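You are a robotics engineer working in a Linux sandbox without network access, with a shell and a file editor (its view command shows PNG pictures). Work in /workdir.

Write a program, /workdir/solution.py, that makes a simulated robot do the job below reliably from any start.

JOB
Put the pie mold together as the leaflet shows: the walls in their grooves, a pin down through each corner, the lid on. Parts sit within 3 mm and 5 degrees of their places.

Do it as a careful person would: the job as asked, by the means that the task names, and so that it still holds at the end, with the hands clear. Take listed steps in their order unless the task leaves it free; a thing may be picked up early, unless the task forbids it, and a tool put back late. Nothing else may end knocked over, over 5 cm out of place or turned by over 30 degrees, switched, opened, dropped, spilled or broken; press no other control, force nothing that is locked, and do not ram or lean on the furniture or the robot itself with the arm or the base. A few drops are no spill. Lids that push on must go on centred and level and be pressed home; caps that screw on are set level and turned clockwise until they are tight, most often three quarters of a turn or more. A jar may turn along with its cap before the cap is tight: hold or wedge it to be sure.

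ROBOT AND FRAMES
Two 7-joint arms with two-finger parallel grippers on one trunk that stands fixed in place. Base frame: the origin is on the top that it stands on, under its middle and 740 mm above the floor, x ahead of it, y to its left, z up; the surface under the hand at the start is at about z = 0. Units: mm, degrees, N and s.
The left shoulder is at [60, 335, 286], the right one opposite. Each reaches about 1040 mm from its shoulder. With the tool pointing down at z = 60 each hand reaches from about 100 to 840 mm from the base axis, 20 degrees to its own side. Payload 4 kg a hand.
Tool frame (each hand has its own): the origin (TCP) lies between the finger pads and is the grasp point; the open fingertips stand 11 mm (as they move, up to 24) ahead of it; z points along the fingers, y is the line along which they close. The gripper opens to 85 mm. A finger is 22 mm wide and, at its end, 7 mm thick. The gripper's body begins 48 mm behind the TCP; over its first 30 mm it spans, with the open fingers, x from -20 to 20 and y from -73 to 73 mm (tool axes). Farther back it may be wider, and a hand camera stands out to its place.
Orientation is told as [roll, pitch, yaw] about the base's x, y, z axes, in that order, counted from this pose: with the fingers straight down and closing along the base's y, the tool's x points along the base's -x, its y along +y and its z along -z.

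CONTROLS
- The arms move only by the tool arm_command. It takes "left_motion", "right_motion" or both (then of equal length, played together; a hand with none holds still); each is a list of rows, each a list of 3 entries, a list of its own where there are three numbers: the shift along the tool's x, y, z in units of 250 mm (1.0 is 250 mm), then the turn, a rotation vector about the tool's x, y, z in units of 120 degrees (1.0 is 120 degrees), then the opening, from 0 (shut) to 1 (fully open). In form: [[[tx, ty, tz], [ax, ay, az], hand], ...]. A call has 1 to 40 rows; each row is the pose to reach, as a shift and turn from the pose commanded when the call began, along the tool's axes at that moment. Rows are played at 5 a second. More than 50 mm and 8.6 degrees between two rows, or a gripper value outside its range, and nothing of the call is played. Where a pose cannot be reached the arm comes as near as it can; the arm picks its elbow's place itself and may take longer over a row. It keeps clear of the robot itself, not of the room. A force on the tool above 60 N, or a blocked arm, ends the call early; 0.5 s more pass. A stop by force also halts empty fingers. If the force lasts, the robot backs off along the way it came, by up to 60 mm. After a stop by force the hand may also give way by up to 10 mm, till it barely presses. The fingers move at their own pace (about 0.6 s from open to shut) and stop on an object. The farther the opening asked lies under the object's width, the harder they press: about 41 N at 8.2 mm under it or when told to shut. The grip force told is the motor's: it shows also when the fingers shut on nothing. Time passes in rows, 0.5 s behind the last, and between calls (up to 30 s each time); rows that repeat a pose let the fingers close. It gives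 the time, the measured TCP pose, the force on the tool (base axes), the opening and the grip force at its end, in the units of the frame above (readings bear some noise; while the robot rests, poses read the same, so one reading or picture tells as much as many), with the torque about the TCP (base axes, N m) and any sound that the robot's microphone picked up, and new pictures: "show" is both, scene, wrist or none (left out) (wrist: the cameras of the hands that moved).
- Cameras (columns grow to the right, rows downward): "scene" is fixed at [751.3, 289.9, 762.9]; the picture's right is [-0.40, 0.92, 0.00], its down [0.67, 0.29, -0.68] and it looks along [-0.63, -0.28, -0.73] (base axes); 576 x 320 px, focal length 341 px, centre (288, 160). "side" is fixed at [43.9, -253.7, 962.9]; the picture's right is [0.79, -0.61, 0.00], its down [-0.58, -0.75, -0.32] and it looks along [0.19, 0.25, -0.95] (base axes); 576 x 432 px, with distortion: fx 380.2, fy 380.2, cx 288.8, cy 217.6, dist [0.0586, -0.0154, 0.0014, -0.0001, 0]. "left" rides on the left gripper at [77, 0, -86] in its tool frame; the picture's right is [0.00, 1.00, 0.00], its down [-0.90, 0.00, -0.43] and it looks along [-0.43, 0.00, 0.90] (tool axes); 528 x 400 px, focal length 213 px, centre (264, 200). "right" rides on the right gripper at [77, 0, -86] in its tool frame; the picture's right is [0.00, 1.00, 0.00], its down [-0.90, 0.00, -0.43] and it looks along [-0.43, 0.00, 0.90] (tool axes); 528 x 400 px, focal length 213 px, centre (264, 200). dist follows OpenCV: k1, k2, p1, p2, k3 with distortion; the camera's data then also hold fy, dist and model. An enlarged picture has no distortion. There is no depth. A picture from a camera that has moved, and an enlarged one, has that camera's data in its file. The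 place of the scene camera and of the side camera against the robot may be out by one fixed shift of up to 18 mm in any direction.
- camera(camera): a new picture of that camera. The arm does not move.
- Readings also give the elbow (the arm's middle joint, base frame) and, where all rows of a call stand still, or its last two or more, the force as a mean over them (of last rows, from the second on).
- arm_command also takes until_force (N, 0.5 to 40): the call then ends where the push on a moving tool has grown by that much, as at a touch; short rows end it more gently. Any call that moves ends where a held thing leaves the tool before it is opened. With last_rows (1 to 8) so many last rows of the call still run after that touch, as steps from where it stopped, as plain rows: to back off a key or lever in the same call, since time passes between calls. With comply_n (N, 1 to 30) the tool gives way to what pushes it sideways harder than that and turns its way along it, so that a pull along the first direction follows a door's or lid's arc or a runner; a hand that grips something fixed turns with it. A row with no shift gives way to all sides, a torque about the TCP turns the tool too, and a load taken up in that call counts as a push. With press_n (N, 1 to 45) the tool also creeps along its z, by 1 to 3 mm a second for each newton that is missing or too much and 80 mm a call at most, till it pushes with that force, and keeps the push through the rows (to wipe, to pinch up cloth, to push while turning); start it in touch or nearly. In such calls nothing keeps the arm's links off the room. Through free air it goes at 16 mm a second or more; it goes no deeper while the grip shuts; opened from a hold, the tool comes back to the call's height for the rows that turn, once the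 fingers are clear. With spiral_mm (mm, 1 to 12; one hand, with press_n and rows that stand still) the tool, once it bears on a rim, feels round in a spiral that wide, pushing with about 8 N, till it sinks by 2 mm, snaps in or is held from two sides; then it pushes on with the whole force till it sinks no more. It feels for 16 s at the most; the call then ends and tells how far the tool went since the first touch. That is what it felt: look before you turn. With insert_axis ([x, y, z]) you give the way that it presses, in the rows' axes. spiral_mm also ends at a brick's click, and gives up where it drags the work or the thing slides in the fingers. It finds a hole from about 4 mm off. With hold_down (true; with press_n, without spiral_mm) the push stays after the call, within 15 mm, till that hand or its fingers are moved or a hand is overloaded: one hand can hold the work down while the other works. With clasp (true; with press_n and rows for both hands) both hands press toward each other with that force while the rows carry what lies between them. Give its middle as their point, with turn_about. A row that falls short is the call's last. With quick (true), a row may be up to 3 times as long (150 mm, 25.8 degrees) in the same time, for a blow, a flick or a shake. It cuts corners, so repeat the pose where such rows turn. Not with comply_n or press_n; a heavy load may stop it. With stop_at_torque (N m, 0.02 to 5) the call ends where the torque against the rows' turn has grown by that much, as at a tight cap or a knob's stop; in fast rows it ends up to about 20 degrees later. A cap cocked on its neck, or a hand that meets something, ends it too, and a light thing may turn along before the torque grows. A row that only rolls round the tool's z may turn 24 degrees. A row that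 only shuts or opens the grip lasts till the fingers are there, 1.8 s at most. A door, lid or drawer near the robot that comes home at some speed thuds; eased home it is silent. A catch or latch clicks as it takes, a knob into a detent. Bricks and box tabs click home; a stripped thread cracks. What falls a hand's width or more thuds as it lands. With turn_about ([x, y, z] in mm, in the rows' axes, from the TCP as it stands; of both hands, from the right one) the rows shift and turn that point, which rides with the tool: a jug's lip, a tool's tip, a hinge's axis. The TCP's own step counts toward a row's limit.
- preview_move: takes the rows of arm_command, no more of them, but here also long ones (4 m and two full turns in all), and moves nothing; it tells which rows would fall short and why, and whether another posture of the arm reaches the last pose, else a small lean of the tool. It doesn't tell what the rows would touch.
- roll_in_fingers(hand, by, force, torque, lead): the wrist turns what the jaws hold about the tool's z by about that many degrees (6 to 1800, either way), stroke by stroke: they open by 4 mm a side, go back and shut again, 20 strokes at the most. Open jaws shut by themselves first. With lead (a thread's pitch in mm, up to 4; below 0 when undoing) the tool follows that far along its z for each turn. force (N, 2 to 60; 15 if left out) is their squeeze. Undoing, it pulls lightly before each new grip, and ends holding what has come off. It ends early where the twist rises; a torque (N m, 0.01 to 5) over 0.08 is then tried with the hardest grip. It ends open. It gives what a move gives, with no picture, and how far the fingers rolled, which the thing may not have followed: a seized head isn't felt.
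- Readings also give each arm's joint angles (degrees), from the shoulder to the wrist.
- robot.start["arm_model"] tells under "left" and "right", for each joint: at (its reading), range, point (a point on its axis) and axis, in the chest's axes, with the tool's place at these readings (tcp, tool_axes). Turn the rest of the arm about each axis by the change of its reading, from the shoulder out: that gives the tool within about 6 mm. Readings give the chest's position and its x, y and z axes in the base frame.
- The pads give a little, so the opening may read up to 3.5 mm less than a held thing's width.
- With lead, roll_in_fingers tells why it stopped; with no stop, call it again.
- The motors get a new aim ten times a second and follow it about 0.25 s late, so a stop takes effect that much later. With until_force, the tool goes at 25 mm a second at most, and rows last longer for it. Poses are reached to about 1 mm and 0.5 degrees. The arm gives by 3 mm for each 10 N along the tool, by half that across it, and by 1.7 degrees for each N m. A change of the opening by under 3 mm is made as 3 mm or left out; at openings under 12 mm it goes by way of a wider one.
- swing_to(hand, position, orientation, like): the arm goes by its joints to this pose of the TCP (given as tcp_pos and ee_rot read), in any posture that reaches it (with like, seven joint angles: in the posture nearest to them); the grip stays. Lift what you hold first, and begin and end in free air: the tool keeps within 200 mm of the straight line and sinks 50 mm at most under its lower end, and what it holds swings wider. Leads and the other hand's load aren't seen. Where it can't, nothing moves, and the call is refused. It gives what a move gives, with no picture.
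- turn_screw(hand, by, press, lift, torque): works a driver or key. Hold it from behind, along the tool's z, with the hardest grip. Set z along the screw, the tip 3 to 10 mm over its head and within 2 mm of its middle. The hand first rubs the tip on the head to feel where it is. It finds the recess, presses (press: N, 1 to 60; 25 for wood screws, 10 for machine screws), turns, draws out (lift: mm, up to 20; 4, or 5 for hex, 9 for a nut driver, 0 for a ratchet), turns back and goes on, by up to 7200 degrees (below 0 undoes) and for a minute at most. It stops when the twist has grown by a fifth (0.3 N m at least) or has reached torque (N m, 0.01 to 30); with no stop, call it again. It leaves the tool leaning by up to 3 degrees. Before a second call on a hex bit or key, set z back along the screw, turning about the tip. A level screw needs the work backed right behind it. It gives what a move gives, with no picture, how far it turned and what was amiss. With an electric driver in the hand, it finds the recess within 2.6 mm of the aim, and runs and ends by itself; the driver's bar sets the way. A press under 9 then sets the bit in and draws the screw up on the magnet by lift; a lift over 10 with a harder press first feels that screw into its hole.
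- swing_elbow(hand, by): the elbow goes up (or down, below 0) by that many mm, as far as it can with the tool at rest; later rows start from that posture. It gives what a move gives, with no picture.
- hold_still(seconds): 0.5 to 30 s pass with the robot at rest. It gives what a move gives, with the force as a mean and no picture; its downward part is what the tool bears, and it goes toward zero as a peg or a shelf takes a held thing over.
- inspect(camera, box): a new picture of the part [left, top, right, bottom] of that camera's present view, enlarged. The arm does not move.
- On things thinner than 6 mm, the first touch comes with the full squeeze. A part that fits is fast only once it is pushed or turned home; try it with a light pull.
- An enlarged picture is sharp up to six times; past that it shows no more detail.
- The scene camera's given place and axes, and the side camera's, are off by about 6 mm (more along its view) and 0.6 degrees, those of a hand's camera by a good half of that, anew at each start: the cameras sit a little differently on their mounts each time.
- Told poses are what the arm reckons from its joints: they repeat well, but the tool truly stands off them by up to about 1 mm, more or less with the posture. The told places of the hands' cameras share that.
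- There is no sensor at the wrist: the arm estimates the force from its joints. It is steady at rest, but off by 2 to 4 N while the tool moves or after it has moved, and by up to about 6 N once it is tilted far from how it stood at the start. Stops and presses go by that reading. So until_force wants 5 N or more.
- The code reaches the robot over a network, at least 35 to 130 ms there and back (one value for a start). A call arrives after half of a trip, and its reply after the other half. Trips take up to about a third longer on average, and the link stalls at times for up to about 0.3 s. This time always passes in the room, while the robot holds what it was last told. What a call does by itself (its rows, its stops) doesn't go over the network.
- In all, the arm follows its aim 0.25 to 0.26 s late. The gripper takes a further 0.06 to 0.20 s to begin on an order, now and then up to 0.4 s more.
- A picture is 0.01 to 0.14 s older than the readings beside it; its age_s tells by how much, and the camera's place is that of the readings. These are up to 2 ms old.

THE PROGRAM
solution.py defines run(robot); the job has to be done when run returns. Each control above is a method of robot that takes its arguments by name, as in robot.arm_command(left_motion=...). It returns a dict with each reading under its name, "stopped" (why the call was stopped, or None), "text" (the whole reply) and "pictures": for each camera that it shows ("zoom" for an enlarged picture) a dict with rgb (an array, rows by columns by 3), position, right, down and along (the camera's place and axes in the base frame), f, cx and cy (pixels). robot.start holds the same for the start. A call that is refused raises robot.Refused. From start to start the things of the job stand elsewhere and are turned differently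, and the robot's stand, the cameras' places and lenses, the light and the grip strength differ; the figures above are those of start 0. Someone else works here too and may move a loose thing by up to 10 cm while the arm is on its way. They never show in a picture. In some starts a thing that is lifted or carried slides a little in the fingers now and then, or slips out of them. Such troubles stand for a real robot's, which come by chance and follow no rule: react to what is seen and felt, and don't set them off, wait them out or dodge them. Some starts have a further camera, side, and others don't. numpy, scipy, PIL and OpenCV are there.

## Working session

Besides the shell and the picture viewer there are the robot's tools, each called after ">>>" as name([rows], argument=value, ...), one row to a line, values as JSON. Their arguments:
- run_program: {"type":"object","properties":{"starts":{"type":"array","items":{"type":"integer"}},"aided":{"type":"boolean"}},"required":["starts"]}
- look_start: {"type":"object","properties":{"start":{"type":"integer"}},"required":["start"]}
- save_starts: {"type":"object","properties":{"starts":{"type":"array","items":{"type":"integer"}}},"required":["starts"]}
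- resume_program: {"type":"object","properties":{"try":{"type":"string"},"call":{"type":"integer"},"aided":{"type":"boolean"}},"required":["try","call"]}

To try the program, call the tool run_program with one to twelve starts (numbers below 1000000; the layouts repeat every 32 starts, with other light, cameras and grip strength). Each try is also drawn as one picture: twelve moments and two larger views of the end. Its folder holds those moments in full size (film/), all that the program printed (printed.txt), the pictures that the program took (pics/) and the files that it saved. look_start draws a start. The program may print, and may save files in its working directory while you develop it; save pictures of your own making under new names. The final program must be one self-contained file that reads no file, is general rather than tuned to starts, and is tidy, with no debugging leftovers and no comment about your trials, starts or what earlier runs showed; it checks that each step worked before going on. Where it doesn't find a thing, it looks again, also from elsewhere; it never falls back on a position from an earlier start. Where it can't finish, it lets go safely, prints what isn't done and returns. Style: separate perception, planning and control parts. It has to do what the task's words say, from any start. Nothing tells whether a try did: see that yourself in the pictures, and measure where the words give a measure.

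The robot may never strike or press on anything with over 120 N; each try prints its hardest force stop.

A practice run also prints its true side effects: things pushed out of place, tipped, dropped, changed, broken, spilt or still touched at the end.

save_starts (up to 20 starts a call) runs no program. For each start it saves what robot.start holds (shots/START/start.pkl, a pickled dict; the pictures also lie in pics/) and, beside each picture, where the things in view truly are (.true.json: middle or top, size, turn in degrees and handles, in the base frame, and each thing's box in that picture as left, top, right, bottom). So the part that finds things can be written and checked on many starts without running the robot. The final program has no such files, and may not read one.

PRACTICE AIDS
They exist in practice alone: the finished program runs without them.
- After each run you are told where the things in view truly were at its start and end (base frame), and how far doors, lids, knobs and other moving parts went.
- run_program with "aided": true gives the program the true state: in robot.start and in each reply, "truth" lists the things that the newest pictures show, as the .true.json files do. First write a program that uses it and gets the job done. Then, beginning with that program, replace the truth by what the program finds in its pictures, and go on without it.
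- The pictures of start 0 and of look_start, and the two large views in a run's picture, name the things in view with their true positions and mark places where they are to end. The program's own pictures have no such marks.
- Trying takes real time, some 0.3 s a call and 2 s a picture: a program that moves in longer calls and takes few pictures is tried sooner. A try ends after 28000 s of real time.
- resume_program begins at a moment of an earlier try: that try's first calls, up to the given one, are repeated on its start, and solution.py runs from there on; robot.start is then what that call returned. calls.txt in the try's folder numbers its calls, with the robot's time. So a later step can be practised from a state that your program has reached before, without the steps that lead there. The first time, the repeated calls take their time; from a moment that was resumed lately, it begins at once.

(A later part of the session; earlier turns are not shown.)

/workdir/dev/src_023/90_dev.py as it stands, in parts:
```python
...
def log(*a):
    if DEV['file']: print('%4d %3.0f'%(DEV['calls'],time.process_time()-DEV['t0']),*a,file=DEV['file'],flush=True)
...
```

View /workdir/runs/025_start58/film.png

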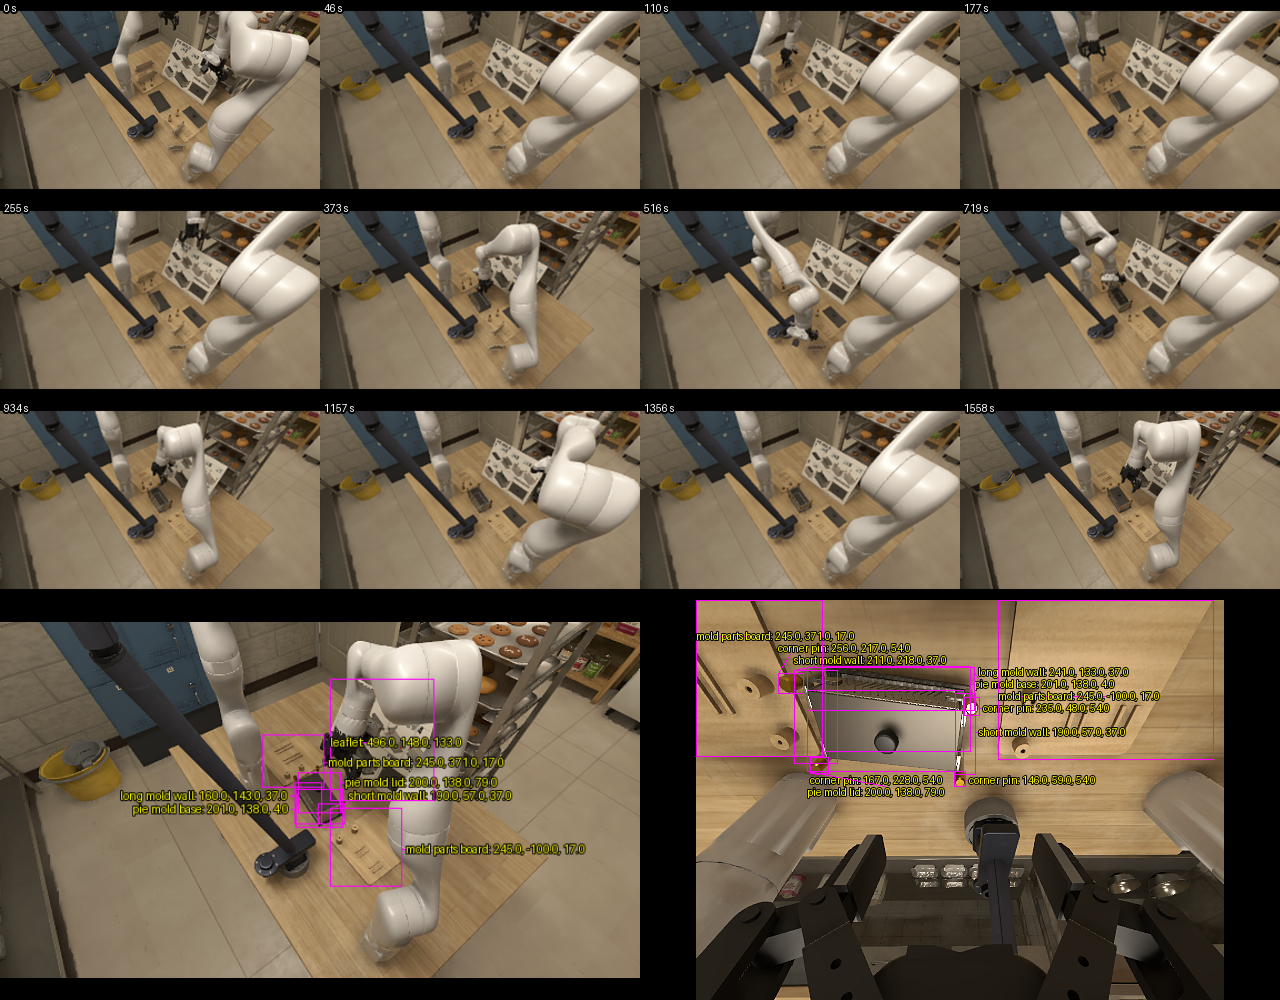

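```bash
cd /workdir && grep -n -B22 -A3 "SETBACK" runs/025_start57/log.txt | grep -v -E "travel|stopped" | cut -c1-200; echo; grep -n -B12 -A1 "SETBACK" runs/025_start51/log.txt | grep -v -E "travel|stopped" | cut -c1-330; dev/L 51 | grep -E "fit|find|set down|grip" | head -20
```

```text
243- 415  88    feel True [ 0.8 -0.1  8.3] [-1.3 -0.3  1.7]
244- 415  88    rim: pitch 0.0 rise 3.7
245- 423  88    load short 0.59 [242.1 172.1  44.2] yaw=8.2 lean=0.3 <[0.1 0.1 1.2] 0 t0> [ 1.8  0.  -9.3  0.  -9.9  0. ]
246- 423  89    mold 0.68 base 0.00 [252.6  92.1   4.3] yaw=98.2 lean=0.4 <[-0.4  0.1  0.3] 0 t0>
247- 423  89    snap 37 sight
248- 423  89    rel [-0.01 -1.16  7.42 -0.49 -0.26  0.02]
251- 429  89    feel True [ 0.4 -0.2  4. ] [-1.2 -1.3  0.8]
252- 429  89    left 0.5
255- 443  89    snap 38 inspect
256- 443  91   sits long 0.57 [292.7  97.1  35.3] yaw=-82.0 lean=0.4 <[-0.3 -0.9 -1.7] 0 t0> [-0.1 -0. ] -1.0
257- 443  91   sits long 0.34 [211.7  84.5  41.7] yaw=97.9 lean=6.8 <[-1.3 -0.5  4.7] -0 t0> [-0.7 -1.1] 6.6
258- 443  91   sits short 0.63 [264.   11.4  36. ] yaw=-171.7 lean=0.7 <[-1.  -0.6 -1. ] 0 t0> [ 0.1 -0.1] -0.6
259- 443  91   sits short 0.54 [241.7 171.6  35. ] yaw=8.0 lean=1.0 <[ 0.7 -0.4 -2. ] -0 t0> [0.5 0.5] -0.8
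262- 451  92   refresh long 0.32 [206.   91.3  40.3] yaw=-82.0 lean=155.6 <[-7.   6.3  3.3] -180 t0>
263- 451  92    snap 39 refresh
264- 451  92   sits long 0.34 [211.7  84.5  41.7] yaw=97.9 lean=6.8 <[-1.3 -0.5  4.7] -0 t0> [-0.7 -1.1] 6.6
265: 451  92 SETBACK a part of the mold has gone from its place

48- 115  59    rim: pitch -0.1 rise -0.3
49- 123  59    load long 0.62 [302.5  15.5  44.2] yaw=-88.7 lean=0.4 <[ 0.5  0.5 -0.8] 0 t0> [ 0.6  0.2 -0.4  0.  -0.4  0. ]
50- 123  59    mold 0.62 base 0.00 [262.2  14.1   4.1] yaw=91.1 lean=0.1 <[0.2 0.1 0.1] 0 t0>
51- 123  59    snap 6 sight
52- 123  59    rel [ 0.64  0.56  7.32  0.29 -0.11  0.18]
54- 130  59    feel False [-0.1  0.1  2.9] [-0.2  1.   6.4]
55- 130  59    left -0.6
58- 143  60    snap 7 inspect
59- 143  60   sits long 0.69 [302.8  14.4  37. ] yaw=-88.9 lean=0.2 <[ 0.8 -0.6 -0. ] 0 t0> [ 0.1 -0.3] 0.3
60: 143  60 SETBACK no long wall is in reach
61 find ['lid 0.74 [374.7 -57.8 20.3] yaw=89.6 lean=4.4 <[0.7 0.2 -0.7] -0 t4>']
61 find ['pin 0.82 [227.1 191.1 42.1] yaw=0.1 lean=0.5 <[1.1 1.1 0.1] 0 t2>', 'pin 0.80 [211.3 -128.7 42.1] yaw=-0.0 lean=1.5 <[0.3 0.3 0.1] 0 t2>', 'pin 0.73 [277.4 -129
61 find ['long 0.53 [377.2 181.4 40.4] yaw=-87.3 lean=0.4 <[0.2 0.4 -0.6] 1 t0>']
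61 find ['short 0.53 [259.2 -344.3 6.9] yaw=-156.8 lean=81.9 <[1.2 -1.3 -0.1] -1 t80>', 'short 0.48 [330.3 -278.5 41.2] yaw=-100.1 lean=0.2 <[0.3 -0.5 0.2] -0 t0>']
76 find ['lid 0.74 [374.7 -57.8 20.3] yaw=89.6 lean=4.4 <[0.7 0.2 -0.7] -0 t4>']
76 find ['pin 0.84 [226.9 190.8 42.1] yaw=0.1 lean=1.0 <[0.9 0.8 0.1] 0 t2>', 'pin 0.80 [211.3 -128.7 42.1] yaw=-0.0 lean=1.5 <[0.3 0.3 0.1] 0 t2>', 'pin 0.74 [291.5 191.
76 find ['long 0.50 [377.5 181.2 41.1] yaw=-87.6 lean=0.1 <[0.5 0.2 0.1] 0 t0>']
76 find ['short 0.53 [259.2 -344.3 6.9] yaw=-156.8 lean=81.9 <[1.2 -1.3 -0.1] -1 t80>', 'short 0.46 [330.3 -278.4 41.3] yaw=-100.1 lean=0.1 <[0.3 -0.4 0.3] -0 t0>']
76 fit long 0.50 [377.5 181.2 41.1] yaw=-87.6 lean=0.1 <[0.5 0.2 0.1] 0 t0> right 1.5
95 grip right 2.8 [0.2 -0.8 -0.9]
206 find ['lid 0.73 [374.5 -58.2 20.6] yaw=89.6 lean=4.5 <[0.5 -0.2 -0.4] -0 t4>']
206 find ['pin 0.80 [226.8 191. 42.] yaw=0.0 lean=0.6 <[0.8 1. 0.] 0 t2>', 'pin 0.79 [211. -128.8 42.1] yaw=-0.2 lean=1.9 <[-0. 0.2 0.1] 0 t2>', 'pin 0.73 [291.8 191.4 42
206 find ['long 0.41 [306. 409. 8.1] yaw=-161.3 lean=92.4 <[-1. 1. -3.9] 1 t96>']
206 find ['short 0.53 [258.8 -344.6 7.1] yaw=-156.9 lean=81.5 <[0.8 -1.6 0.1] -1 t80>', 'short 0.47 [330.1 -278.6 41.3] yaw=-100.2 lean=0.3 <[0.1 -0.6 0.3] -0 t0>']
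206 fit long 0.41 [306. 409. 8.1] yaw=-161.3 lean=92.4 <[-1. 1. -3.9] 1 t96> left 8.3
225 grip left 66.1 [-0.5 0.9 3.]
244 grip right 2.8 [-3.2 0.8 -1.5]
296 fit short 0.47 [330.1 -278.6 41.3] yaw=-100.2 lean=0.3 <[0.1 -0.6 0.3] -0 t0> right 2.4
315 grip right 2.8 [1. -1.3 -0.8]
385 fit short 0.53 [258.8 -344.6 7.1] yaw=-156.9 lean=81.5 <[0.8 -1.6 0.1] -1 t80> left 3.9
```

```bash
cd /workdir && W=250 dev/L 57 451 | grep -E "fit|find|set down|grip|search|sits|refresh" | head -50; cat dev/lib.py
```

```text
451 refresh long 0.32 [206. 91.3 40.3] yaw=-82.0 lean=155.6 <[-7. 6.3 3.3] -180 t0>
451 sits long 0.34 [211.7 84.5 41.7] yaw=97.9 lean=6.8 <[-1.3 -0.5 4.7] -0 t0> [-0.7 -1.1] 6.6
505 search mold [(np.float64(0.5459283325235633), array([253.94, 92.54, 35.2]))]
514 sits long 0.61 [292.8 97.2 36.4] yaw=-81.9 lean=0.5 <[-0.2 -0.8 -0.6] 0 t0> [-0.5 -0.1] -0.7
514 sits long 0.34 [211.7 84.5 41.7] yaw=97.9 lean=6.8 <[-1.3 -0.5 4.7] -0 t0> [-1.2 -1.1] 5.9
514 find ['lid 0.73 [372.9 -34. 22.6] yaw=89.6 lean=5.3 <[-0.1 1. -0.4] -0 t5>']
514 find ['pin 0.81 [226. 241.2 42.2] yaw=-0.2 lean=0.7 <[0. 0.2 0.2] 0 t2>', 'pin 0.78 [290.6 242.2 42.1] yaw=-0.1 lean=0.7 <[-0.4 1.2 0.1] 0 t2>', 'pin 0.75 [211.6 -78.4 42.1] yaw=0.1 lean=1.8 <[0.6 0.6 0.1] 0 t2>', 'pin 0.72 [276.9 -78.8 42.] yaw=
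514 find ['long 0.61 [186.3 81.1 9.3] yaw=97.9 lean=90.0 <[-0.7 0.1 -0.7] -0 t90>']
514 find ['short 0.60 [241.1 171.9 38.4] yaw=8.2 lean=0.0 <[0.1 -0.1 1.4] 0 t0>', 'short 0.56 [264.7 12.4 37.9] yaw=-171.9 lean=0.6 <[-0.3 0.4 0.9] 0 t0>']
514 fit short 0.56 [264.7 12.4 37.9] yaw=-171.9 lean=0.6 <[-0.3 0.4 0.9] 0 t0> left 16.1
522 refresh short 0.69 [265.2 11.7 37.5] yaw=-171.6 lean=0.1 <[0.2 -0.3 0.5] 0 t0>
534 grip left 2.8 [-0.1 -1.7 1.2]
535 set down at [366. 130. 0.] -90.00000000000003
547 fit short 0.60 [241.1 171.9 38.4] yaw=8.2 lean=0.0 <[0.1 -0.1 1.4] 0 t0> right 16.8
559 refresh short 0.73 [241.1 172.2 37.3] yaw=8.3 lean=0.1 <[0.1 0.2 0.3] 0 t0>
568 grip right 2.8 [0.5 -0.2 0.1]
569 set down at [133. 187. 0.] 45.00000000000001
580 fit long 0.61 [186.3 81.1 9.3] yaw=97.9 lean=90.0 <[-0.7 0.1 -0.7] -0 t90> right 21.0
590 refresh long 0.71 [186.8 81. 10.] yaw=98.0 lean=90.3 <[-0.2 0. 0.] -0 t90>
600 grip right 66.0 [-0.5 -1. 0.8]
616 grip left 2.8 [-1.2 1.6 1.4]
662 sits long 0.60 [293.3 97.4 35.9] yaw=-81.8 lean=0.3 <[0.3 -0.6 -1.1] 0 t0> [0.4 0.3] 0.1
662 sits long 0.64 [212.6 85. 36.5] yaw=98.5 lean=0.8 <[-0.4 -0. -0.5] 1 t0> [0.1 -0.3] -0.2
662 fit short 0.00 [369.2 129.5 33.9] yaw=-89.8 lean=0.2 <[0.2 0.5 0.9] 0 t0> left 2.0
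671 refresh short 0.72 [368.8 129.4 33.6] yaw=-89.7 lean=0.3 <[-0.2 0.4 0.6] 0 t0>
682 grip left 2.8 [-0.6 -1.1 0.]
754 sits long 0.58 [292.7 97.3 35.2] yaw=-81.8 lean=0.5 <[-0.3 -0.7 -1.8] 0 t0> [0.1 0.5] -1.3
754 sits long 0.63 [211.8 85.5 36.4] yaw=98.0 lean=0.8 <[-1.2 -0.5 -0.6] 0 t0> [-0.3 0.3] -0.8
754 sits short 0.65 [263.5 11.2 36.7] yaw=-171.3 lean=1.1 <[-0.5 0.2 -0.3] -0 t0> [-0.4 -0.1] 0.1
754 fit short 0.00 [130.2 190.1 33.4] yaw=44.8 lean=0.2 <[0.2 0.1 0.4] -0 t0> right 2.8
766 refresh short 0.73 [130.1 190.3 33.5] yaw=44.9 lean=0.3 <[0.1 0.3 0.5] -0 t0>
776 grip right 2.8 [0.1 -1. 1.2]
843 sits long 0.67 [293.5 97.3 36.2] yaw=-81.9 lean=0.2 <[-0.5 0.3 -0.8] 0 t0> [0.4 -0.3] -0.8
843 sits long 0.69 [212.7 85.6 37.1] yaw=98.2 lean=0.4 <[-0.3 0.6 0.1] 0 t0> [-0.1 -0.5] -0.4
843 sits short 0.60 [264.3 12.3 36.9] yaw=-171.7 lean=1.5 <[0.3 1.3 -0.1] 0 t0> [-0. 0.3] -0.1
843 sits short 0.61 [241.2 171.7 36.9] yaw=8.3 lean=0.4 <[0.2 0.7 -0.1] 0 t0> [-0.4 0.1] -0.4
843 fit pin 0.72 [276.9 -78.8 42.] yaw=-0.2 lean=2.3 <[0.9 0.2 0.] 0 t2> right 4.7
851 refresh pin 0.88 [276.2 -79.2 42.] yaw=-0.9 lean=2.0 <[0.2 -0.2 0.] 0 t2>
863 grip right 13.6 [0.1 -1.5 0.5]
903 sits long 0.68 [293.5 98.1 36.8] yaw=-82.0 lean=0.3 <[0.5 0.1 -0.2] -0 t0> [-0. 0.5] -0.6
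903 sits long 0.68 [213. 85.6 37.4] yaw=98.1 lean=0.3 <[-0. 0.6 0.4] 0 t0> [-0.1 -0.3] -0.4
903 sits short 0.65 [264.3 11.9 37.1] yaw=-171.2 lean=0.8 <[0.3 -0.1 0.1] -0 t0> [-0.6 -0.2] -0.2
903 sits short 0.59 [241.6 171.8 37.4] yaw=8.1 lean=0.3 <[0.6 0.8 0.4] 0 t0> [-0.1 0.2] -0.1
903 sits pin 0.72 [309.2 14.7 53.8] yaw=8.2 lean=0.4 <[0.2 0.7 -0.2] 0 t0> [-0. -0.1] -0.6
903 fit pin 0.81 [226. 241.2 42.2] yaw=-0.2 lean=0.7 <[0. 0.2 0.2] 0 t2> right 5.1
911 refresh pin 1.00 [225.8 241. 42.1] yaw=0.1 lean=1.8 <[-0.2 0. 0.1] 0 t2>
923 grip right 13.6 [-0.3 -0.5 1.4]
959 sits long 0.63 [293.5 97.8 37.2] yaw=-81.5 lean=0.1 <[0.5 0.8 0.2] 0 t0> [-0. -0.1] -0.5
959 sits long 0.65 [212.8 85.6 37.6] yaw=98.3 lean=0.4 <[-0.2 0.6 0.6] 0 t0> [-0.3 -0.5] 0.0
959 sits short 0.67 [264.7 11.9 37.3] yaw=-171.1 lean=0.5 <[0.7 -0.1 0.3] -0 t0> [-0.5 -0.4] -0.3
import os
os.environ['OMP_NUM_THREADS']='1';os.environ['OPENBLAS_NUM_THREADS']='1'
import pickle,glob,sys,re,time,json
for f in sorted(glob.glob('/workdir/src/[0-8]*.py')): exec(compile(open(f).read(),f,'exec'))
np.set_printoptions(suppress=True,precision=2,linewidth=170)
def load_views(f,cal=False):
    d=pickle.load(open(f,'rb'))
    shots=[Shot(s['told'],[Body(hand_shape(round(2*abs(h[1])) if len(h)==2 else h[2]),h[0]) for h in s['hand']]) for s in d['shots']]
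    views=[View(dict(rgb=cv2.imdecode(v['png'],1),f=v['f'],cx=v['cx'],cy=v['cy']),shots[v['shot']]) for v in d['views']]
    if cal:
        for m in set(s['mount'] for s in d['shots']):
            own=[sh for sh,s in zip(shots,d['shots']) if s['mount']==m];Es=[]
            for sh in own[:3]:
                v=min((v for v in views if v.shot is sh),key=lambda v:v.focal);h=sh.hand;sh.hand=[]
                Es.append(twist_between(np.eye(4),camera_error([v],h[0].pose)));sh.hand=h
            for sh in own: sh.pose=sh.pose@twisted(np.eye(4),np.median(Es,0))
    return views,d['extra']
def draw(v,bodies,sc=1):
    im=cv2.resize(v.rgb[:,:,::-1],None,fx=sc,fy=sc,interpolation=cv2.INTER_CUBIC)
    im=(255*(im/255.)**0.7).astype(np.uint8)
    for b in bodies:
        _,px,n,_,w=v.outline(b,bodies)
        for q,ww in zip((px+.5)*sc-.5,w): cv2.circle(im,tuple(np.round(q*8).astype(int)),6,(0,255,0) if ww>.7 else (255,0,255),-1,cv2.LINE_AA,3)
    return im
def mont(ims,cols,sc=1,name='m'):
    H=max(i.shape[0] for i in ims);W=max(i.shape[1] for i in ims)
    ims=[np.pad(i if i.ndim==3 else np.dstack([i]*3),((0,H-i.shape[0]),(0,W-i.shape[1]),(0,0))) for i in ims]
    while len(ims)%cols: ims.append(np.zeros_like(ims[0]))
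    m=np.vstack([np.hstack(ims[i:i+cols]) for i in range(0,len(ims),cols)])
    if sc!=1:m=cv2.resize(m,None,fx=sc,fy=sc,interpolation=cv2.INTER_AREA if sc<1 else cv2.INTER_CUBIC)
    cv2.imwrite(f'/workdir/dev/{name}.png',m)
KINDS={'pie mold base':BASE,'long mold wall':LONG_WALL,'short mold wall':SHORT_WALL,'pie mold lid':LID,'corner pin':PIN,'leaflet':LEAFLET}
TAG={BASE:'base',LONG_WALL:'long',SHORT_WALL:'short',LID:'lid',PIN:'pin',LEAFLET:'leaf'}
SURVEYS=(2,3,5,7,9,12,17,18,19,25,28,31)
FIXED=[Body(ARM_FOOT,pose((60,330,0))),Body(ARM_FOOT,pose((60,-330,0))),Body(TRUNK,pose())]
def true_centre(t):
    c=np.array(t['centre'],float)
    if t['name']=='leaflet': c=c+turn(Z,t['yaw'])@[0,-19,0]
    return c
def nearest_truth(T,b):
    ts=[t for t in T if KINDS.get(t['name']) is b.shape]
    if not ts: return None,999
    t=min(ts,key=lambda t:np.linalg.norm(true_centre(t)-b.centre))
    return t,np.linalg.norm(true_centre(t)-b.centre)
def descr(b):
    return '%s c=%s yaw=%.1f tilt=%.1f'%(TAG[b.shape],np.round(b.centre,1),heading(b.pose[:3,0]),angle_between(b.pose[:3,2],Z))
def log(*a): print(*a)
def snap(*a): pass
def load_snap(f):
    views,ex=load_views(f)
    mk=lambda L:[Body(globals()[n],p) for n,p,m in L]
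    return views,mk(ex.get('bodies',[])),mk(ex.get('others',[])),ex['truth']
def draw(v,bodies,others=(),sc=1):
    im=cv2.resize(v.rgb[:,:,::-1],None,fx=sc,fy=sc,interpolation=cv2.INTER_CUBIC)
    im=(255*(im/255.)**0.7).astype(np.uint8)
    for b in bodies:
        _,px,n,_,w=v.outline(b,[*bodies,*others])
        for q,ww in zip((px+.5)*sc-.5,w): cv2.circle(im,tuple(np.round(q*8).astype(int)),6,(0,255,0) if ww>.7 else (255,0,255),-1,cv2.LINE_AA,3)
    return im
def rundir(s): return sorted(glob.glob(f'/workdir/runs/*_start{s}'))[-1] if str(s).isdigit() else '/workdir/runs/'+s
class FakeRobot:
    def __init__(s,n): s.start=pickle.load(open(f'/workdir/shots/{n}/start.pkl','rb'))
def fake_job(n,dumpfile=None):
    job=Job(FakeRobot(n))
    if dumpfile:
        ex=pickle.load(open(dumpfile,'rb'))['extra'];t=job.table
        for nm,p,m in ex['bodies']:
            b=Body(globals()[nm],p);b.match=m
            if nm=='LEAFLET': t.leaflet=b
            elif nm=='BASE': t.base=b
            elif nm=='SOCKET': t.sockets.append(b)
            elif b.shape in NAMES:
                pl=[q for q in PLACES if q.shape is b.shape and gap(t.nearest_goal(q,b),b.pose)[0]<6]
                if pl: t.placed[pl[0]]=b
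                else: t.loose.append(b)
    return job
def state_job(run,call):
    import types
    g=globals();sv={k:g[k] for k in ('log','snap','descr','TAG')}
    exec(open('/workdir/src/90_dev.py').read(),g);g.update(sv)
    d=rundir(run);job=Job(FakeRobot(int(d.split('start')[-1])%32))
    st=load_state(open(d+'/state_%04d.z'%call,'rb').read())
    job.table.__dict__.update(st['table'])
    for a,s in zip(job.arms,st['arms']): a.__dict__.update(s)
    return job,st['truth']
def dump(*a): pass
def keep(*a): pass
```

```bash
cd /workdir && awk '$1>=340 && $1<=444' runs/025_start57/log.txt | grep -v -E "stopped" | sed -E 's/ +/ /g' | cut -c1-190; ls runs/025_start57/*.pkl | sed -n '28,40p'
```

```text
 344 71 feel False [0.2 1. 0.5] [-0.1 -1.1 0.8]
 347 72 load held 0.61 slid [('0.61', '-0.1'), ('0.61', '-0.1'), ('0.53', '-2.1'), ('0.48', '-5.3'), ('0.45', '-12.8'), ('0.44', '-16.2'), ('0.44', '-16.4'), ('0.44', '-16.7'), ('0.41', '-21
 347 72 load short 0.61 [239.1 189.2 70.4] yaw=8.2 lean=0.4 <[0.1 0.2 0.4] 0 t1> [ 0.4 0. -0.4 0.2 0.1 -0.1]
 347 72 mold 0.68 base 0.00 [252.8 91.6 4.4] yaw=98.2 lean=0.6 <[-1.2 -0.4 0.4] 0 t0>
 347 72 snap 29 sight
 347 72 rel [17.48 -0.22 33.72 -0.2 -0.03 -0. ]
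 352 72 feel False [-0. 0.4 0.4] [-1.3 -2.3 0.7]
 355 74 load held 0.60 slid [('0.60', '0.0'), ('0.60', '-0.0'), ('0.50', '-2.6'), ('0.45', '-6.2'), ('0.44', '-13.4'), ('0.44', '-13.6'), ('0.44', '-16.9'), ('0.44', '-17.2'), ('0.43', '-18.
 355 74 load short 0.60 [241.1 175.4 71.1] yaw=8.2 lean=0.5 <[ 0.1 -0.6 0.1] 0 t1> [ 0.4 0.1 -0.4 -0. 0. -0. ]
 355 74 mold 0.67 base 0.00 [252.5 91.2 4.1] yaw=98.4 lean=0.7 <[-1.5 -0.8 0.1] 0 t0>
 355 74 snap 30 sight
 355 74 rel [ 3.89 -0.64 34.67 -0.36 0.07 -0.21]
 360 74 feel False [-0.4 0.1 0.6] [-0.5 -1.1 -0.1]
 363 76 load held 0.57 slid [('0.56', '-0.1'), ('0.56', '-0.2'), ('0.48', '-2.9'), ('0.45', '-5.7'), ('0.43', '-13.3'), ('0.42', '-16.9'), ('0.42', '-17.1'), ('0.42', '-17.6'), ('0.37', '-23
 363 76 load short 0.57 [240.1 174.5 52.7] yaw=8.3 lean=0.8 <[ 0.1 -0.5 0.7] 0 t1> [ 0.3 0.1 -0.4 0.1 -0.1 -0. ]
 363 76 mold 0.69 base 0.00 [252.7 91.2 4. ] yaw=98.4 lean=0.4 <[-1.3 -0.8 -0. ] 0 t0>
 363 76 snap 31 sight
 363 76 rel [ 3.35 0.71 16.12 0.27 0.19 -0.07]
 370 76 feel False [0.5 0.3 5.1] [-1.7 -0.7 16.6]
 370 76 rim: pitch -0.1 rise 6.9
 371 76 feel False [-0.3 -0.1 -5. ] [-1.1 -2.1 0.3]
 374 76 travel left 2 [241. 185. 160.] [ 53. 10. 27. 130. -14. 51. -24.] 
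 377 78 load held 0.43 slid [('0.47', '3.2'), ('0.40', '-3.8'), ('0.37', '-6.9'), ('0.37', '-7.1'), ('0.38', '-10.0'), ('0.33', '-13.5'), ('0.33', '-14.0'), ('0.33', '-14.7'), ('0.30', '-20.
 377 78 load short 0.52 [241.6 188.7 135.1] yaw=8.5 lean=5.9 <[ 2.6 0.7 -4.9] -0 t0> [ 0.3 0. -2.9 0. 6.2 0.1]
 377 78 mold 0.67 base 0.00 [252.9 91.6 4.4] yaw=98.1 lean=0.5 <[-1.1 -0.4 0.4] 0 t0>
 377 78 snap 32 sight
 377 78 rel [16.37 -5.2 98.47 -6.31 0.04 0.37]
 382 78 feel False [-0.1 0.1 -0.3] [-0.3 -0.3 1.3]
 385 80 load held 0.53 slid [('0.53', '0.5'), ('0.54', '0.5'), ('0.45', '-4.1'), ('0.42', '-10.8'), ('0.41', '-10.9'), ('0.41', '-13.7'), ('0.39', '-17.0'), ('0.39', '-17.2'), ('0.36', '-19.
 385 80 load short 0.53 [240. 189. 95.1] yaw=8.1 lean=0.3 <[ 3. -0. -4.9] 0 t6> [ 0.4 0. -3.1 0.1 6.1 -0. ]
 385 81 mold 0.67 base 0.00 [252.3 91.2 3.5] yaw=98.3 lean=0.6 <[-1.7 -0.8 -0.5] 0 t0>
 385 81 snap 33 sight
 385 81 rel [17.33 -1.36 59.23 -0.27 -0.13 -0.17]
 390 81 feel False [ 0.6 0.4 -0.3] [-0.5 -0.4 1.9]
 393 83 load held 0.54 slid [('0.54', '0.5'), ('0.52', '0.1'), ('0.48', '-2.0'), ('0.42', '-10.1'), ('0.42', '-10.4'), ('0.40', '-13.1'), ('0.37', '-16.1'), ('0.37', '-17.9'), ('0.36', '-20.
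 393 83 load short 0.54 [239.2 188.9 69.8] yaw=8.0 lean=0.5 <[ 3.2 0.9 -4.2] 0 t6> [ 0.6 0. -3.4 0.1 6.1 -0. ]
 393 83 mold 0.67 base 0.00 [253.2 91.7 4. ] yaw=98.1 lean=0.3 <[-0.8 -0.3 -0. ] 0 t0>
 393 83 snap 34 sight
 393 83 rel [17.21 0.32 33.27 0.25 0.11 -0.11]
 398 83 feel False [-0.7 0.7 -0. ] [-0.8 -1.6 -0.4]
 401 85 load held 0.55 slid [('0.56', '0.5'), ('0.55', '0.2'), ('0.47', '-4.1'), ('0.45', '-7.5'), ('0.42', '-10.0'), ('0.42', '-13.3'), ('0.39', '-16.3'), ('0.38', '-17.7'), ('0.36', '-21.6
 401 85 load short 0.55 [240.9 175.6 70.9] yaw=8.1 lean=0.6 <[ 2.9 0.6 -4.1] 0 t6> [ 0.7 0.1 -3.6 -0. 6.1 -0. ]
 401 85 mold 0.69 base 0.00 [253.1 91.2 3.9] yaw=98.2 lean=0.4 <[-0.9 -0.8 -0.1] 0 t0>
 401 85 snap 35 sight
 401 85 rel [ 4.16 0.24 34.57 0.14 0.1 -0.15]
 406 85 feel False [-0.5 0.3 -0.2] [-1.3 0.9 -0.8]
 409 87 load held 0.42 slid [('0.43', '2.5'), ('0.44', '-2.8'), ('0.46', '-5.4'), ('0.46', '-6.8'), ('0.45', '-12.2'), ('0.42', '-16.0'), ('0.42', '-16.1'), ('0.39', '-18.6'), ('0.35', '-21.
 409 87 load short 0.57 [237.2 174.6 54.7] yaw=8.2 lean=16.0 <[-0.8 0.6 -2.3] 0 t17> [ 1.6 -0.1 -5.6 0. -9.7 -0.1]
 409 88 mold 0.68 base 0.00 [253.3 91.8 4.6] yaw=98.1 lean=0.2 <[ 0.3 -0.2 0.6] 0 t0>
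 409 88 snap 36 sight
 409 88 rel [ 3.38 13.31 18.62 15.85 -0.07 0.16]
 415 88 feel True [ 0.8 -0.1 8.3] [-1.3 -0.3 1.7]
 415 88 rim: pitch 0.0 rise 3.7
 423 88 load short 0.59 [242.1 172.1 44.2] yaw=8.2 lean=0.3 <[0.1 0.1 1.2] 0 t0> [ 1.8 0. -9.3 0. -9.9 0. ]
 423 89 mold 0.68 base 0.00 [252.6 92.1 4.3] yaw=98.2 lean=0.4 <[-0.4 0.1 0.3] 0 t0>
 423 89 snap 37 sight
 423 89 rel [-0.01 -1.16 7.42 -0.49 -0.26 0.02]
 429 89 feel True [ 0.4 -0.2 4. ] [-1.2 -1.3 0.8]
 429 89 left 0.5
 436 89 travel left 29 [246. 143. 180.] [ 75. -0. 15. 137. 21. 38. 104.] 
 441 89 travel left 21 [312. 129. 180.] [ 69. 24. 35. 108. -8. 66. 30.] 
 443 89 snap 38 inspect
 443 91 sits long 0.57 [292.7 97.1 35.3] yaw=-82.0 lean=0.4 <[-0.3 -0.9 -1.7] 0 t0> [-0.1 -0. ] -1.0
 443 91 sits long 0.34 [211.7 84.5 41.7] yaw=97.9 lean=6.8 <[-1.3 -0.5 4.7] -0 t0> [-0.7 -1.1] 6.6
 443 91 sits short 0.63 [264. 11.4 36. ] yaw=-171.7 lean=0.7 <[-1. -0.6 -1. ] 0 t0> [ 0.1 -0.1] -0.6
 443 91 sits short 0.54 [241.7 171.6 35. ] yaw=8.0 lean=1.0 <[ 0.7 -0.4 -2. ] -0 t0> [0.5 0.5] -0.8
runs/025_start57/028_sight.pkl
runs/025_start57/029_sight.pkl
runs/025_start57/030_sight.pkl
runs/025_start57/031_sight.pkl
runs/025_start57/032_sight.pkl
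runs/025_start57/033_sight.pkl
runs/025_start57/034_sight.pkl
runs/025_start57/035_sight.pkl
runs/025_start57/036_sight.pkl
runs/025_start57/037_sight.pkl
runs/025_start57/038_inspect.pkl
runs/025_start57/039_refresh.pkl
runs/025_start57/040_inspect.pkl
```

```bash
cd /workdir && for d in runs/02[3-5]_*; do echo -n "${d#runs/}: "; grep "rim:" $d/log.txt | awk '{printf "%s/%s ", $5,$7}'; echo; done; grep -B3 "rim:" runs/025_start57/log.txt | grep -v load | grep -v snap| sed -E 's/ +/ /g; s/the force on.*got//' | cut -c1-150
```

```text
023_start14: -0.2/-0.9 0.3/-0.4 0.1/-0.9 -0.1/0.5 
023_start15: 0.1/-0.3 -0.3/2.1 -0.2/0.2 
023_start18: 0.1/-1.3 0.1/0.7 0.1/0.8 0.0/-0.1 
023_start19: 0.0/-0.2 0.0/0.2 0.1/0.5 -0.0/-0.5 
023_start24: -0.1/-1.5 -0.0/-1.3 -0.4/0.5 
023_start28: 0.1/-0.1 -0.1/-0.4 -0.1/-0.2 -0.0/-0.8 
023_start31: -0.3/-4.6 0.1/11.4 -0.1/12.6 -0.0/11.9 0.3/-0.3 0.1/-0.3 0.1/-0.6 -0.1/-1.2 
023_start9: 0.0/-0.9 0.3/2.1 -0.0/-0.1 
024_start33: 0.2/-0.8 -0.1/-0.3 -0.1/-0.2 0.1/0.2 
024_start40: -0.0/-1.8 0.1/-0.7 0.0/-0.3 0.2/-0.2 
024_start41: 0.1/-0.7 0.1/0.3 -0.1/0.5 0.1/0.3 
024_start43: 0.1/-0.5 0.1/-0.6 0.3/-0.4 0.1/-0.4 
024_start45: -0.0/-0.5 -0.1/-0.5 -0.1/-0.6 -0.3/-0.4 
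024_start47: 0.1/-0.8 0.1/-0.1 0.2/-0.0 0.2/-0.2 
024_start48: 0.0/-0.8 -0.2/-0.3 -0.1/-0.1 -0.2/0.1 
024_start49: -0.1/-0.9 0.1/-1.2 0.0/-0.4 -0.0/-0.2 
024_start50: 0.1/-2.0 0.3/5.4 -0.0/4.8 -0.2/-0.2 0.2/-0.6 -0.7/-0.2 
024_start52: 0.0/-1.4 0.5/-3.8 0.2/0.4 -0.3/0.7 
024_start53: -0.0/-0.3 0.3/-0.2 -0.1/-0.3 -0.1/-0.4 
024_start56: 0.0/-2.7 0.0/0.4 0.0/-0.9 0.4/0.1 
025_start50: 0.2/-1.3 -0.0/0.9 0.4/0.8 -0.1/-1.0 
025_start51: -0.1/-0.3 -0.0/0.3 -0.4/-6.4 -0.2/0.0 
025_start53: -0.0/-0.9 -0.2/1.0 0.1/-1.1 0.1/-0.4 
025_start54: 0.0/-0.1 -0.1/-1.3 0.1/0.1 0.3/-0.2 
025_start55: -0.1/-0.1 -0.1/-0.6 -0.0/-0.4 0.4/-1.5 
025_start56: 0.1/-0.8 -0.3/-0.1 0.1/-0.1 -0.0/-0.5 
025_start57: 0.3/-1.2 -0.0/5.8 0.0/0.0 0.2/0.3 -0.1/6.9 0.0/3.7 -0.0/-0.2 -0.2/0.4 -0.1/1.7 
025_start58: 0.1/-6.0 -0.1/-0.5 -0.0/-0.1 -0.5/-5.7 
025_start59: 0.1/-0.6 0.1/-0.6 -0.0/0.7 0.1/-0.1 
025_start60: -0.2/0.1 -0.1/-0.4 0.1/0.1 -0.0/1.3 
025_start61: -0.1/-0.8 0.0/-0.7 0.0/-1.5 0.2/0.1 
025_start62: -0.1/-0.3 0.1/-0.2 0.2/-0.5 -0.1/-0.6 
 99 40 stopped left stopped in row 15 (left hand):  [277.5 95.6 69.4] [-0.2 0.4 0.3]
 100 40 stopped left stopped in row 8 (left hand):  [277.8 95.5 69.4] [ 0.3 0.3 -0.9]
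 100 40 feel True [ 0.6 -0. 13.2] [ 0.3 0.3 -0.9]
 100 40 rim: pitch 0.3 rise -1.2
--
 162 48 rel [ -0.23 -11.97 20.05 0.08 0.23 0.39]
 167 48 stopped left stopped in row 15 (left hand):  [229.3 84.6 68.4] [-0.2 -0.4 3.1]
 169 48 feel False [ 0.2 -0.6 6.2] [-2.7 -1.6 16.6]
 169 48 rim: pitch -0.0 rise 5.8
--
 189 52 stopped left stopped in row 16 (left hand):  [230.2 85.6 61.8] [-1.6 -0.3 -0.4]
 190 52 stopped left stopped in row 7 (left hand):  [229.9 84.8 61.5] [-2.2 0. -0.1]
 190 52 feel True [-0.1 -0.1 12. ] [-2.2 0. -0.1]
 190 52 rim: pitch 0.0 rise 0.0
--
 278 63 stopped left stopped in row 14 (left hand):  [264.1 12.3 69.1] [ 0.8 -0.8 -0.2]
 279 63 stopped left stopped in row 9 (left hand):  [263.9 12.9 68.8] [1.1 0.7 1.6]
 279 63 feel True [-0. 0. 11.7] [1.1 0.7 1.6]
 279 63 rim: pitch 0.2 rise 0.3
--
 363 76 rel [ 3.35 0.71 16.12 0.27 0.19 -0.07]
 368 76 stopped left stopped in row 12 (left hand):  [242.5 170.7 68.8] [-0.2 0.2 3.5]
 370 76 feel False [0.5 0.3 5.1] [-1.7 -0.7 16.6]
 370 76 rim: pitch -0.1 rise 6.9
--
 414 88 stopped left stopped in row 14 (left hand):  [240.4 169.8 60.6] [-0.7 0.5 2. ]
 415 88 stopped left stopped in row 6 (left hand):  [241.4 170.3 60.4] [-1.3 -0.3 1.7]
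 415 88 feel True [ 0.8 -0.1 8.3] [-1.3 -0.3 1.7]
 415 88 rim: pitch 0.0 rise 3.7
--
 636 174 stopped left stopped in row 16 (left hand):  [231.3 78.7 69.7] [-0.8 -2.1 0.3]
 637 174 stopped left stopped in row 7 (left hand):  [231.5 78.5 69.6] [-0.7 -1.5 0.6]
 637 174 feel True [ 0.2 0. 12.3] [-0.7 -1.5 0.6]
 637 174 rim: pitch -0.0 rise -0.2
--
 725 191 stopped left stopped in row 13 (left hand):  [264. 12.6 70.7] [-2. 1.6 1.2]
 726 191 stopped left stopped in row 8 (left hand):  [264.2 12. 69.8] [-2.2 1.1 0.3]
 726 191 feel True [ 0.1 -0.6 12.3] [-2.2 1.1 0.3]
 726 191 rim: pitch -0.2 rise 0.4
--
 815 206 stopped right stopped in row 17 (right hand):  [241.3 170.5 69. ] [ 0.6 -1.2 -2. ]
 816 206 stopped right stopped in row 10 (right hand):  [240.9 170. 68.3] [-0.2 -1.5 -0.5]
 816 206 feel True [-0.3 -0.8 10.6] [-0.2 -1.5 -0.5]
 816 206 rim: pitch -0.1 rise 1.7
```

```bash
cd /workdir && grep -E "feel (False|True)" runs/02[2-5]_*/log.txt | sed -E 's/ +/ /g; s/\[ /[/g; s/ \]/]/g' | awk '{f=$NF; gsub(/\]/,"",f); if (f+0>9) print}' | cut -c1-130 | head -70
```

```text
runs/023_start18/log.txt: 389 87 feel False [1. 0.4 12.1] [-4.1 -2.3 18.2]
runs/024_start41/log.txt: 236 45 feel False [1.8 -2.3 4.8] [2.5 -0.9 9.9]
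runs/024_start41/log.txt: 494 145 feel False [1.8 -0.2 2.6] [1.5 1.4 9.1]
runs/024_start45/log.txt: 595 173 feel False [-0.1 1.2 3.2] [-0.8 -2. 9.5]
runs/024_start50/log.txt: 414 148 feel False [-0.1 0.1 6.6] [-2.1 1.7 11.8]
runs/024_start50/log.txt: 434 152 feel False [0.8 0.3 7.2] [-1. 2.1 10.7]
runs/024_start50/log.txt: 740 239 feel False [1.2 0.5 12.2] [-2.2 -1.4 14.6]
runs/024_start56/log.txt: 311 58 feel False [5.2 -3.9 6.2] [2.9 -3.2 9.9]
runs/025_start50/log.txt: 370 104 feel False [0.9 0.2 13.] [-1.6 -1.1 17.1]
runs/025_start51/log.txt: 223 84 feel False [0. 1.6 3.1] [-1.5 1.3 9.1]
runs/025_start55/log.txt: 713 211 feel False [0.6 0.3 3.1] [0.2 -0.5 9.3]
runs/025_start57/log.txt: 169 48 feel False [0.2 -0.6 6.2] [-2.7 -1.6 16.6]
runs/025_start57/log.txt: 370 76 feel False [0.5 0.3 5.1] [-1.7 -0.7 16.6]
runs/025_start59/log.txt: 526 155 feel False [0.2 -0.4 3.1] [0.6 -0.9 9.3]
```

```bash
cd /workdir && f() { awk -v a=$2 -v b=$3 '$1>=a && $1<=b' runs/$1/log.txt | grep -v -E "snap|load held|travel" | sed -E 's/ +/ /g; s/the force on.*got//' | cut -c1-150; echo; }; f 024_start50 405 414; f 024_start50 730 741; f 025_start50 362 372; f 023_start18 380 390; grep -B4 "rise 11.4" runs/023_start31/log.txt | sed -E 's/ +/ /g; s/the force on.*got//' | cut -c1-150
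```

```text
 406 146 feel False [ 0.4 0.1 -0.2] [-0.1 1.3 -1.3]
 409 147 load long 0.61 [487.7 30.3 51.6] yaw=-170.5 lean=1.8 <[-0.3 -0.7 -4.4] -0 t0> [ 0.9 -0.2 5.4 0.5 1.9 0. ]
 409 148 mold 0.66 base 0.00 [482.3 58.6 4.2] yaw=9.5 lean=0.2 <[0.3 0.6 0.2] -0 t0>
 409 148 rel [-0.4 11.61 14.55 -0.46 1.55 0.05]
 414 148 feel False [-0.1 0.1 6.6] [-2.1 1.7 11.8]
 414 148 rim: pitch 0.3 rise 5.4

 730 236 feel False [-0.2 0.3 0.5] [-0.8 1.2 -1.6]
 733 239 load short 0.59 [565.6 72.2 54.9] yaw=-80.5 lean=0.5 <[ 0.6 -0.8 1.9] 1 t0> [ 0.2 0. -0.4 0.2 -0.2 -0. ]
 733 239 mold 0.69 base 0.00 [482.7 58.4 5.5] yaw=9.8 lean=0.7 <[0.7 0.4 1.5] -0 t0>
 733 239 rel [ 3.48 -0.07 16.84 -0.22 -0.58 -0.24]
 738 239 stopped right stopped in row 15 (right hand):  [561.9 72.3 70.5] [ 1.1 0.4 -1.6]
 740 239 feel False [ 1.2 0.5 12.2] [-2.2 -1.4 14.6]
 740 239 rim: pitch -0.7 rise -0.2

 363 103 load short 0.58 [564.9 71.8 53.4] yaw=-80.2 lean=1.0 <[ 0.9 -0.2 2.4] -0 t1> [ 0.3 0. -0.2 0.2 -0. -0. ]
 363 104 mold 0.70 base 0.00 [482.5 58.2 5.2] yaw=9.8 lean=0.4 <[0.5 0.2 1.2] -0 t0>
 363 104 rel [ 2.52 -0.08 15.59 0.55 0.25 0.05]
 368 104 stopped right stopped in row 16 (right hand):  [561.8 72.4 71.1] [ 0.5 2. -0.5]
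 370 104 feel False [ 0.9 0.2 13. ] [-1.6 -1.1 17.1]
 370 104 rim: pitch -0.1 rise -1.0

 382 87 load short 0.54 [565.7 72.7 53.4] yaw=-80.3 lean=0.2 <[ 0.7 -0.3 1.4] -0 t0> [ 0.4 0. -0.6 0.2 0.1 0. ]
 382 87 mold 0.73 base 0.00 [482.6 58.3 4.7] yaw=9.6 lean=0.3 <[0.6 0.3 0.7] -0 t0>
 382 87 rel [ 3.7 0.43 15.94 -0.04 -0.33 0.07]
 387 87 stopped right stopped in row 15 (right hand):  [561.2 72.1 69.4] [-0.2 0.6 2.2]
 389 87 feel False [ 1. 0.4 12.1] [-4.1 -2.3 18.2]
 389 87 rim: pitch 0.0 rise -0.1

 234 101 mold 0.63 base 0.00 [233.5 73.9 2.8] yaw=87.6 lean=0.1 <[-0.5 -0.1 -1.2] 1 t0>
 234 101 snap 11 sight
 234 101 rel [-0.66 12.2 19.66 -0.26 0.54 0.06]
 239 101 feel False [ 0.4 -0.1 0.6] [0.7 0.4 0.5]
 239 101 rim: pitch 0.1 rise 11.4
```

```bash
cd /workdir && cat > dev/slips.py <<'E'
import glob,re
for d in sorted(glob.glob('/workdir/runs/*_start*')):
    try: L=open(d+'/log.txt').read().splitlines()
    except: continue
    T={int(l.split()[0]):float(l.split()[1]) for l in open(d+'/calls.txt') if l[0].isdigit()}
    g=None;part=None
    for l in L:
        w=l.split()
        if len(w)<4 or not w[0].isdigit(): continue
        if w[2]=='final': part=w[3]
        if w[2]=='grip': g=int(w[0])
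        if (w[2]=='stopped' and 'left the tool' in l) or (w[2]=='SETBACK' and 'slipped' in l):
            if g: print(d.split('/')[-1],part,w[3],'dt %.1f'%(T.get(int(w[0]),0)-T.get(g,0)),'calls',int(w[0])-g,re.findall(r'row \d+',l),re.findall(r'\[[^\]]*\]',l)[:1])
E
python dev/slips.py
```

```text
015_start0 lid right dt 1.5 calls 1 ['row 5'] ['[ 356.3 -155.    78.6]']
015_start10 long right dt 2.6 calls 3 ['row 1'] ['[269.4 310.2 119.4]']
016_start10 short left dt 3.0 calls 3 ['row 5'] ['[ 205.2 -100.4  169.8]']
016_start6 long left dt 2.9 calls 3 ['row 5'] ['[331.4 371.9 169.2]']
021_start3 short left dt 4.3 calls 3 ['row 12'] ['[ 207.6 -100.8  169. ]']
021_start3 short left dt 2.0 calls 3 ['row 1'] ['[ 198.7 -143.9  109.8]']
021_start5 short left dt 1.5 calls 1 ['row 4'] ['[ 270.8 -233.3   93.2]']
021_start5 lid right dt 2.9 calls 3 ['row 5'] ['[267.3 -16.8 145.6]']
023_start24 long left dt 3.2 calls 3 ['row 6'] ['[322.1 281.  170. ]']
023_start31 long left dt 3.1 calls 3 ['row 6'] ['[339.1 307.7 170.2]']
023_start31 short left dt 3.0 calls 3 ['row 4'] ['[ 222.7 -208.   132. ]']
024_start50 long right dt 9.1 calls 4 ['row 15'] ['[489.4  33.2 165.6]']
024_start50 long left dt 8.7 calls 9 ['row 1'] ['[489.1  34.5 161.9]']
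025_start55 short left dt 25.4 calls 9 ['row 14'] ['[344.7  71.4 190.4]']
025_start56 short left dt 113.8 calls 90 ['row 3'] ['[ 153.2 -237.1   37.6]']
025_start56 short left dt 32.9 calls 3 ['row 4'] ['[ 167.2 -247.6  136.6]']
025_start58 long right dt 1.6 calls 1 ['row 4'] ['[220.7 358.5 101.8]']
025_start58 pin right dt 2.6 calls 3 ['row 4'] ['[177.3 302.8 118.5]']
025_start58 pin right dt 2.7 calls 3 ['row 4'] ['[176.3 302.1 118.2]']
025_start58 lid right dt 1.4 calls 1 ['row 4'] ['[ 307.5 -104.3   78.1]']
025_start58 lid right dt 2.8 calls 3 ['row 4'] ['[280.8 -44.3 145.9]']
```

```bash
cd /workdir; ls -ld --time-style=full-iso runs/025_* | awk '{print $7,$9}'; ls -l --time-style=full-iso runs/025_*/solution.py | awk '{print $7,$9}' | head -3; sed -n 255,285p src/40_search.py; cat dev/build.py
```

```text
05:11:32.148630819 runs/025_start50
05:14:12.268636671 runs/025_start51
05:11:03.168629760 runs/025_start53
05:11:28.692630693 runs/025_start54
05:14:04.252636378 runs/025_start55
05:19:33.744648421 runs/025_start56
05:20:35.236650669 runs/025_start57
05:17:27.852643820 runs/025_start58
05:10:07.832627737 runs/025_start59
05:11:38.332631045 runs/025_start60
05:11:28.428630683 runs/025_start61
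05:11:35.372630937 runs/025_start62
04:48:50.216591283 runs/025_start50/solution.py
04:49:48.543620616 runs/025_start51/solution.py
04:49:21.906566004 runs/025_start53/solution.py
def rough_belief(body, wide=1.0):
    """How far a thing on the table may truly be from a rough pose."""
    across, spin = 3 * wide, 200 / body.shape.radius * wide
    if body.shape not in (*NAMES, LEAFLET):
        return Belief(level(body.pose), (across, across, 1.0, 0.25, 0.25, spin))
    if body.shape is PIN:
        head, sink = pose(apply(body.pose, PIN_HEAD_MIDDLE * Z)), body.pose[2, 3] - BOARD_TOP
        if body.lean < 30 and -15 < sink < 6:
            return Belief(shifted(body.pose, -sink * Z), (across, across, 0.1, 1.5, 1.5, 6), head)
        return Belief(body.pose, (across, across, across, 6, 6, 6), head)
    lean = {LEAFLET: 0.7, LID: 2.5}.get(body.shape, 6.0) * wide
    return Belief(body.pose, (across, across, across, lean, lean, spin), pose(body.centre))


def polish(body, views, others, belief=None, finest=1.0):
    """Fits a roughly placed body to the views and notes how well it matches."""
    belief = belief or rough_belief(body)
    views = best_views(views, body, 6, others) if len(views) > 4 else views
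    shake_into_place([body], views, belief, np.geomspace(3.5, 1.3 * finest, 7), others)
    adjust([body], views, belief, finest * np.array([1.5, 1.2, 1, 1, 1]), others)
    body.match = edge_match(views, [body], 1.2 * finest, others)[0]
    return body


def right_way_round(body, views, others, finest=1.0):
    """The best fit of a wall among the ways round that it may be."""
    rivals = [polish(rival, views, others, finest=finest) for rival in flipped(body)] if body.shape in WALLS else []
    return max([body, *rivals], key=lambda rival: rival.match)


def search(shape, views, region, known, count=1, hints=(), phantoms=()):
import sys,glob
final=len(sys.argv)>1 and sys.argv[1]=='final'
res=None
if len(sys.argv)>1 and sys.argv[1]=='resume':
    import base64
    res=base64.b64encode(open('/workdir/runs/%s/state_%04d.z'%(sys.argv[2],int(sys.argv[3])),'rb').read()).decode();del sys.argv[1:4]
files=[f for f in sorted(glob.glob('/workdir/src/*.py')) if not(final and 'dev' in f)]+([] if final else sys.argv[1:])
parts=[open(f).read().strip('\n') for f in files]
text='\n\n\n'.join(parts)+'\n'
if res: text+='RESUME=%r\n'%res
if final: text=''.join(l for l in text.splitlines(True) if not l.rstrip().endswith('# DEV'))
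open('/workdir/solution.py','w').write(text)
compile(text,'solution.py','exec');print(len(text.splitlines()),'lines')
```

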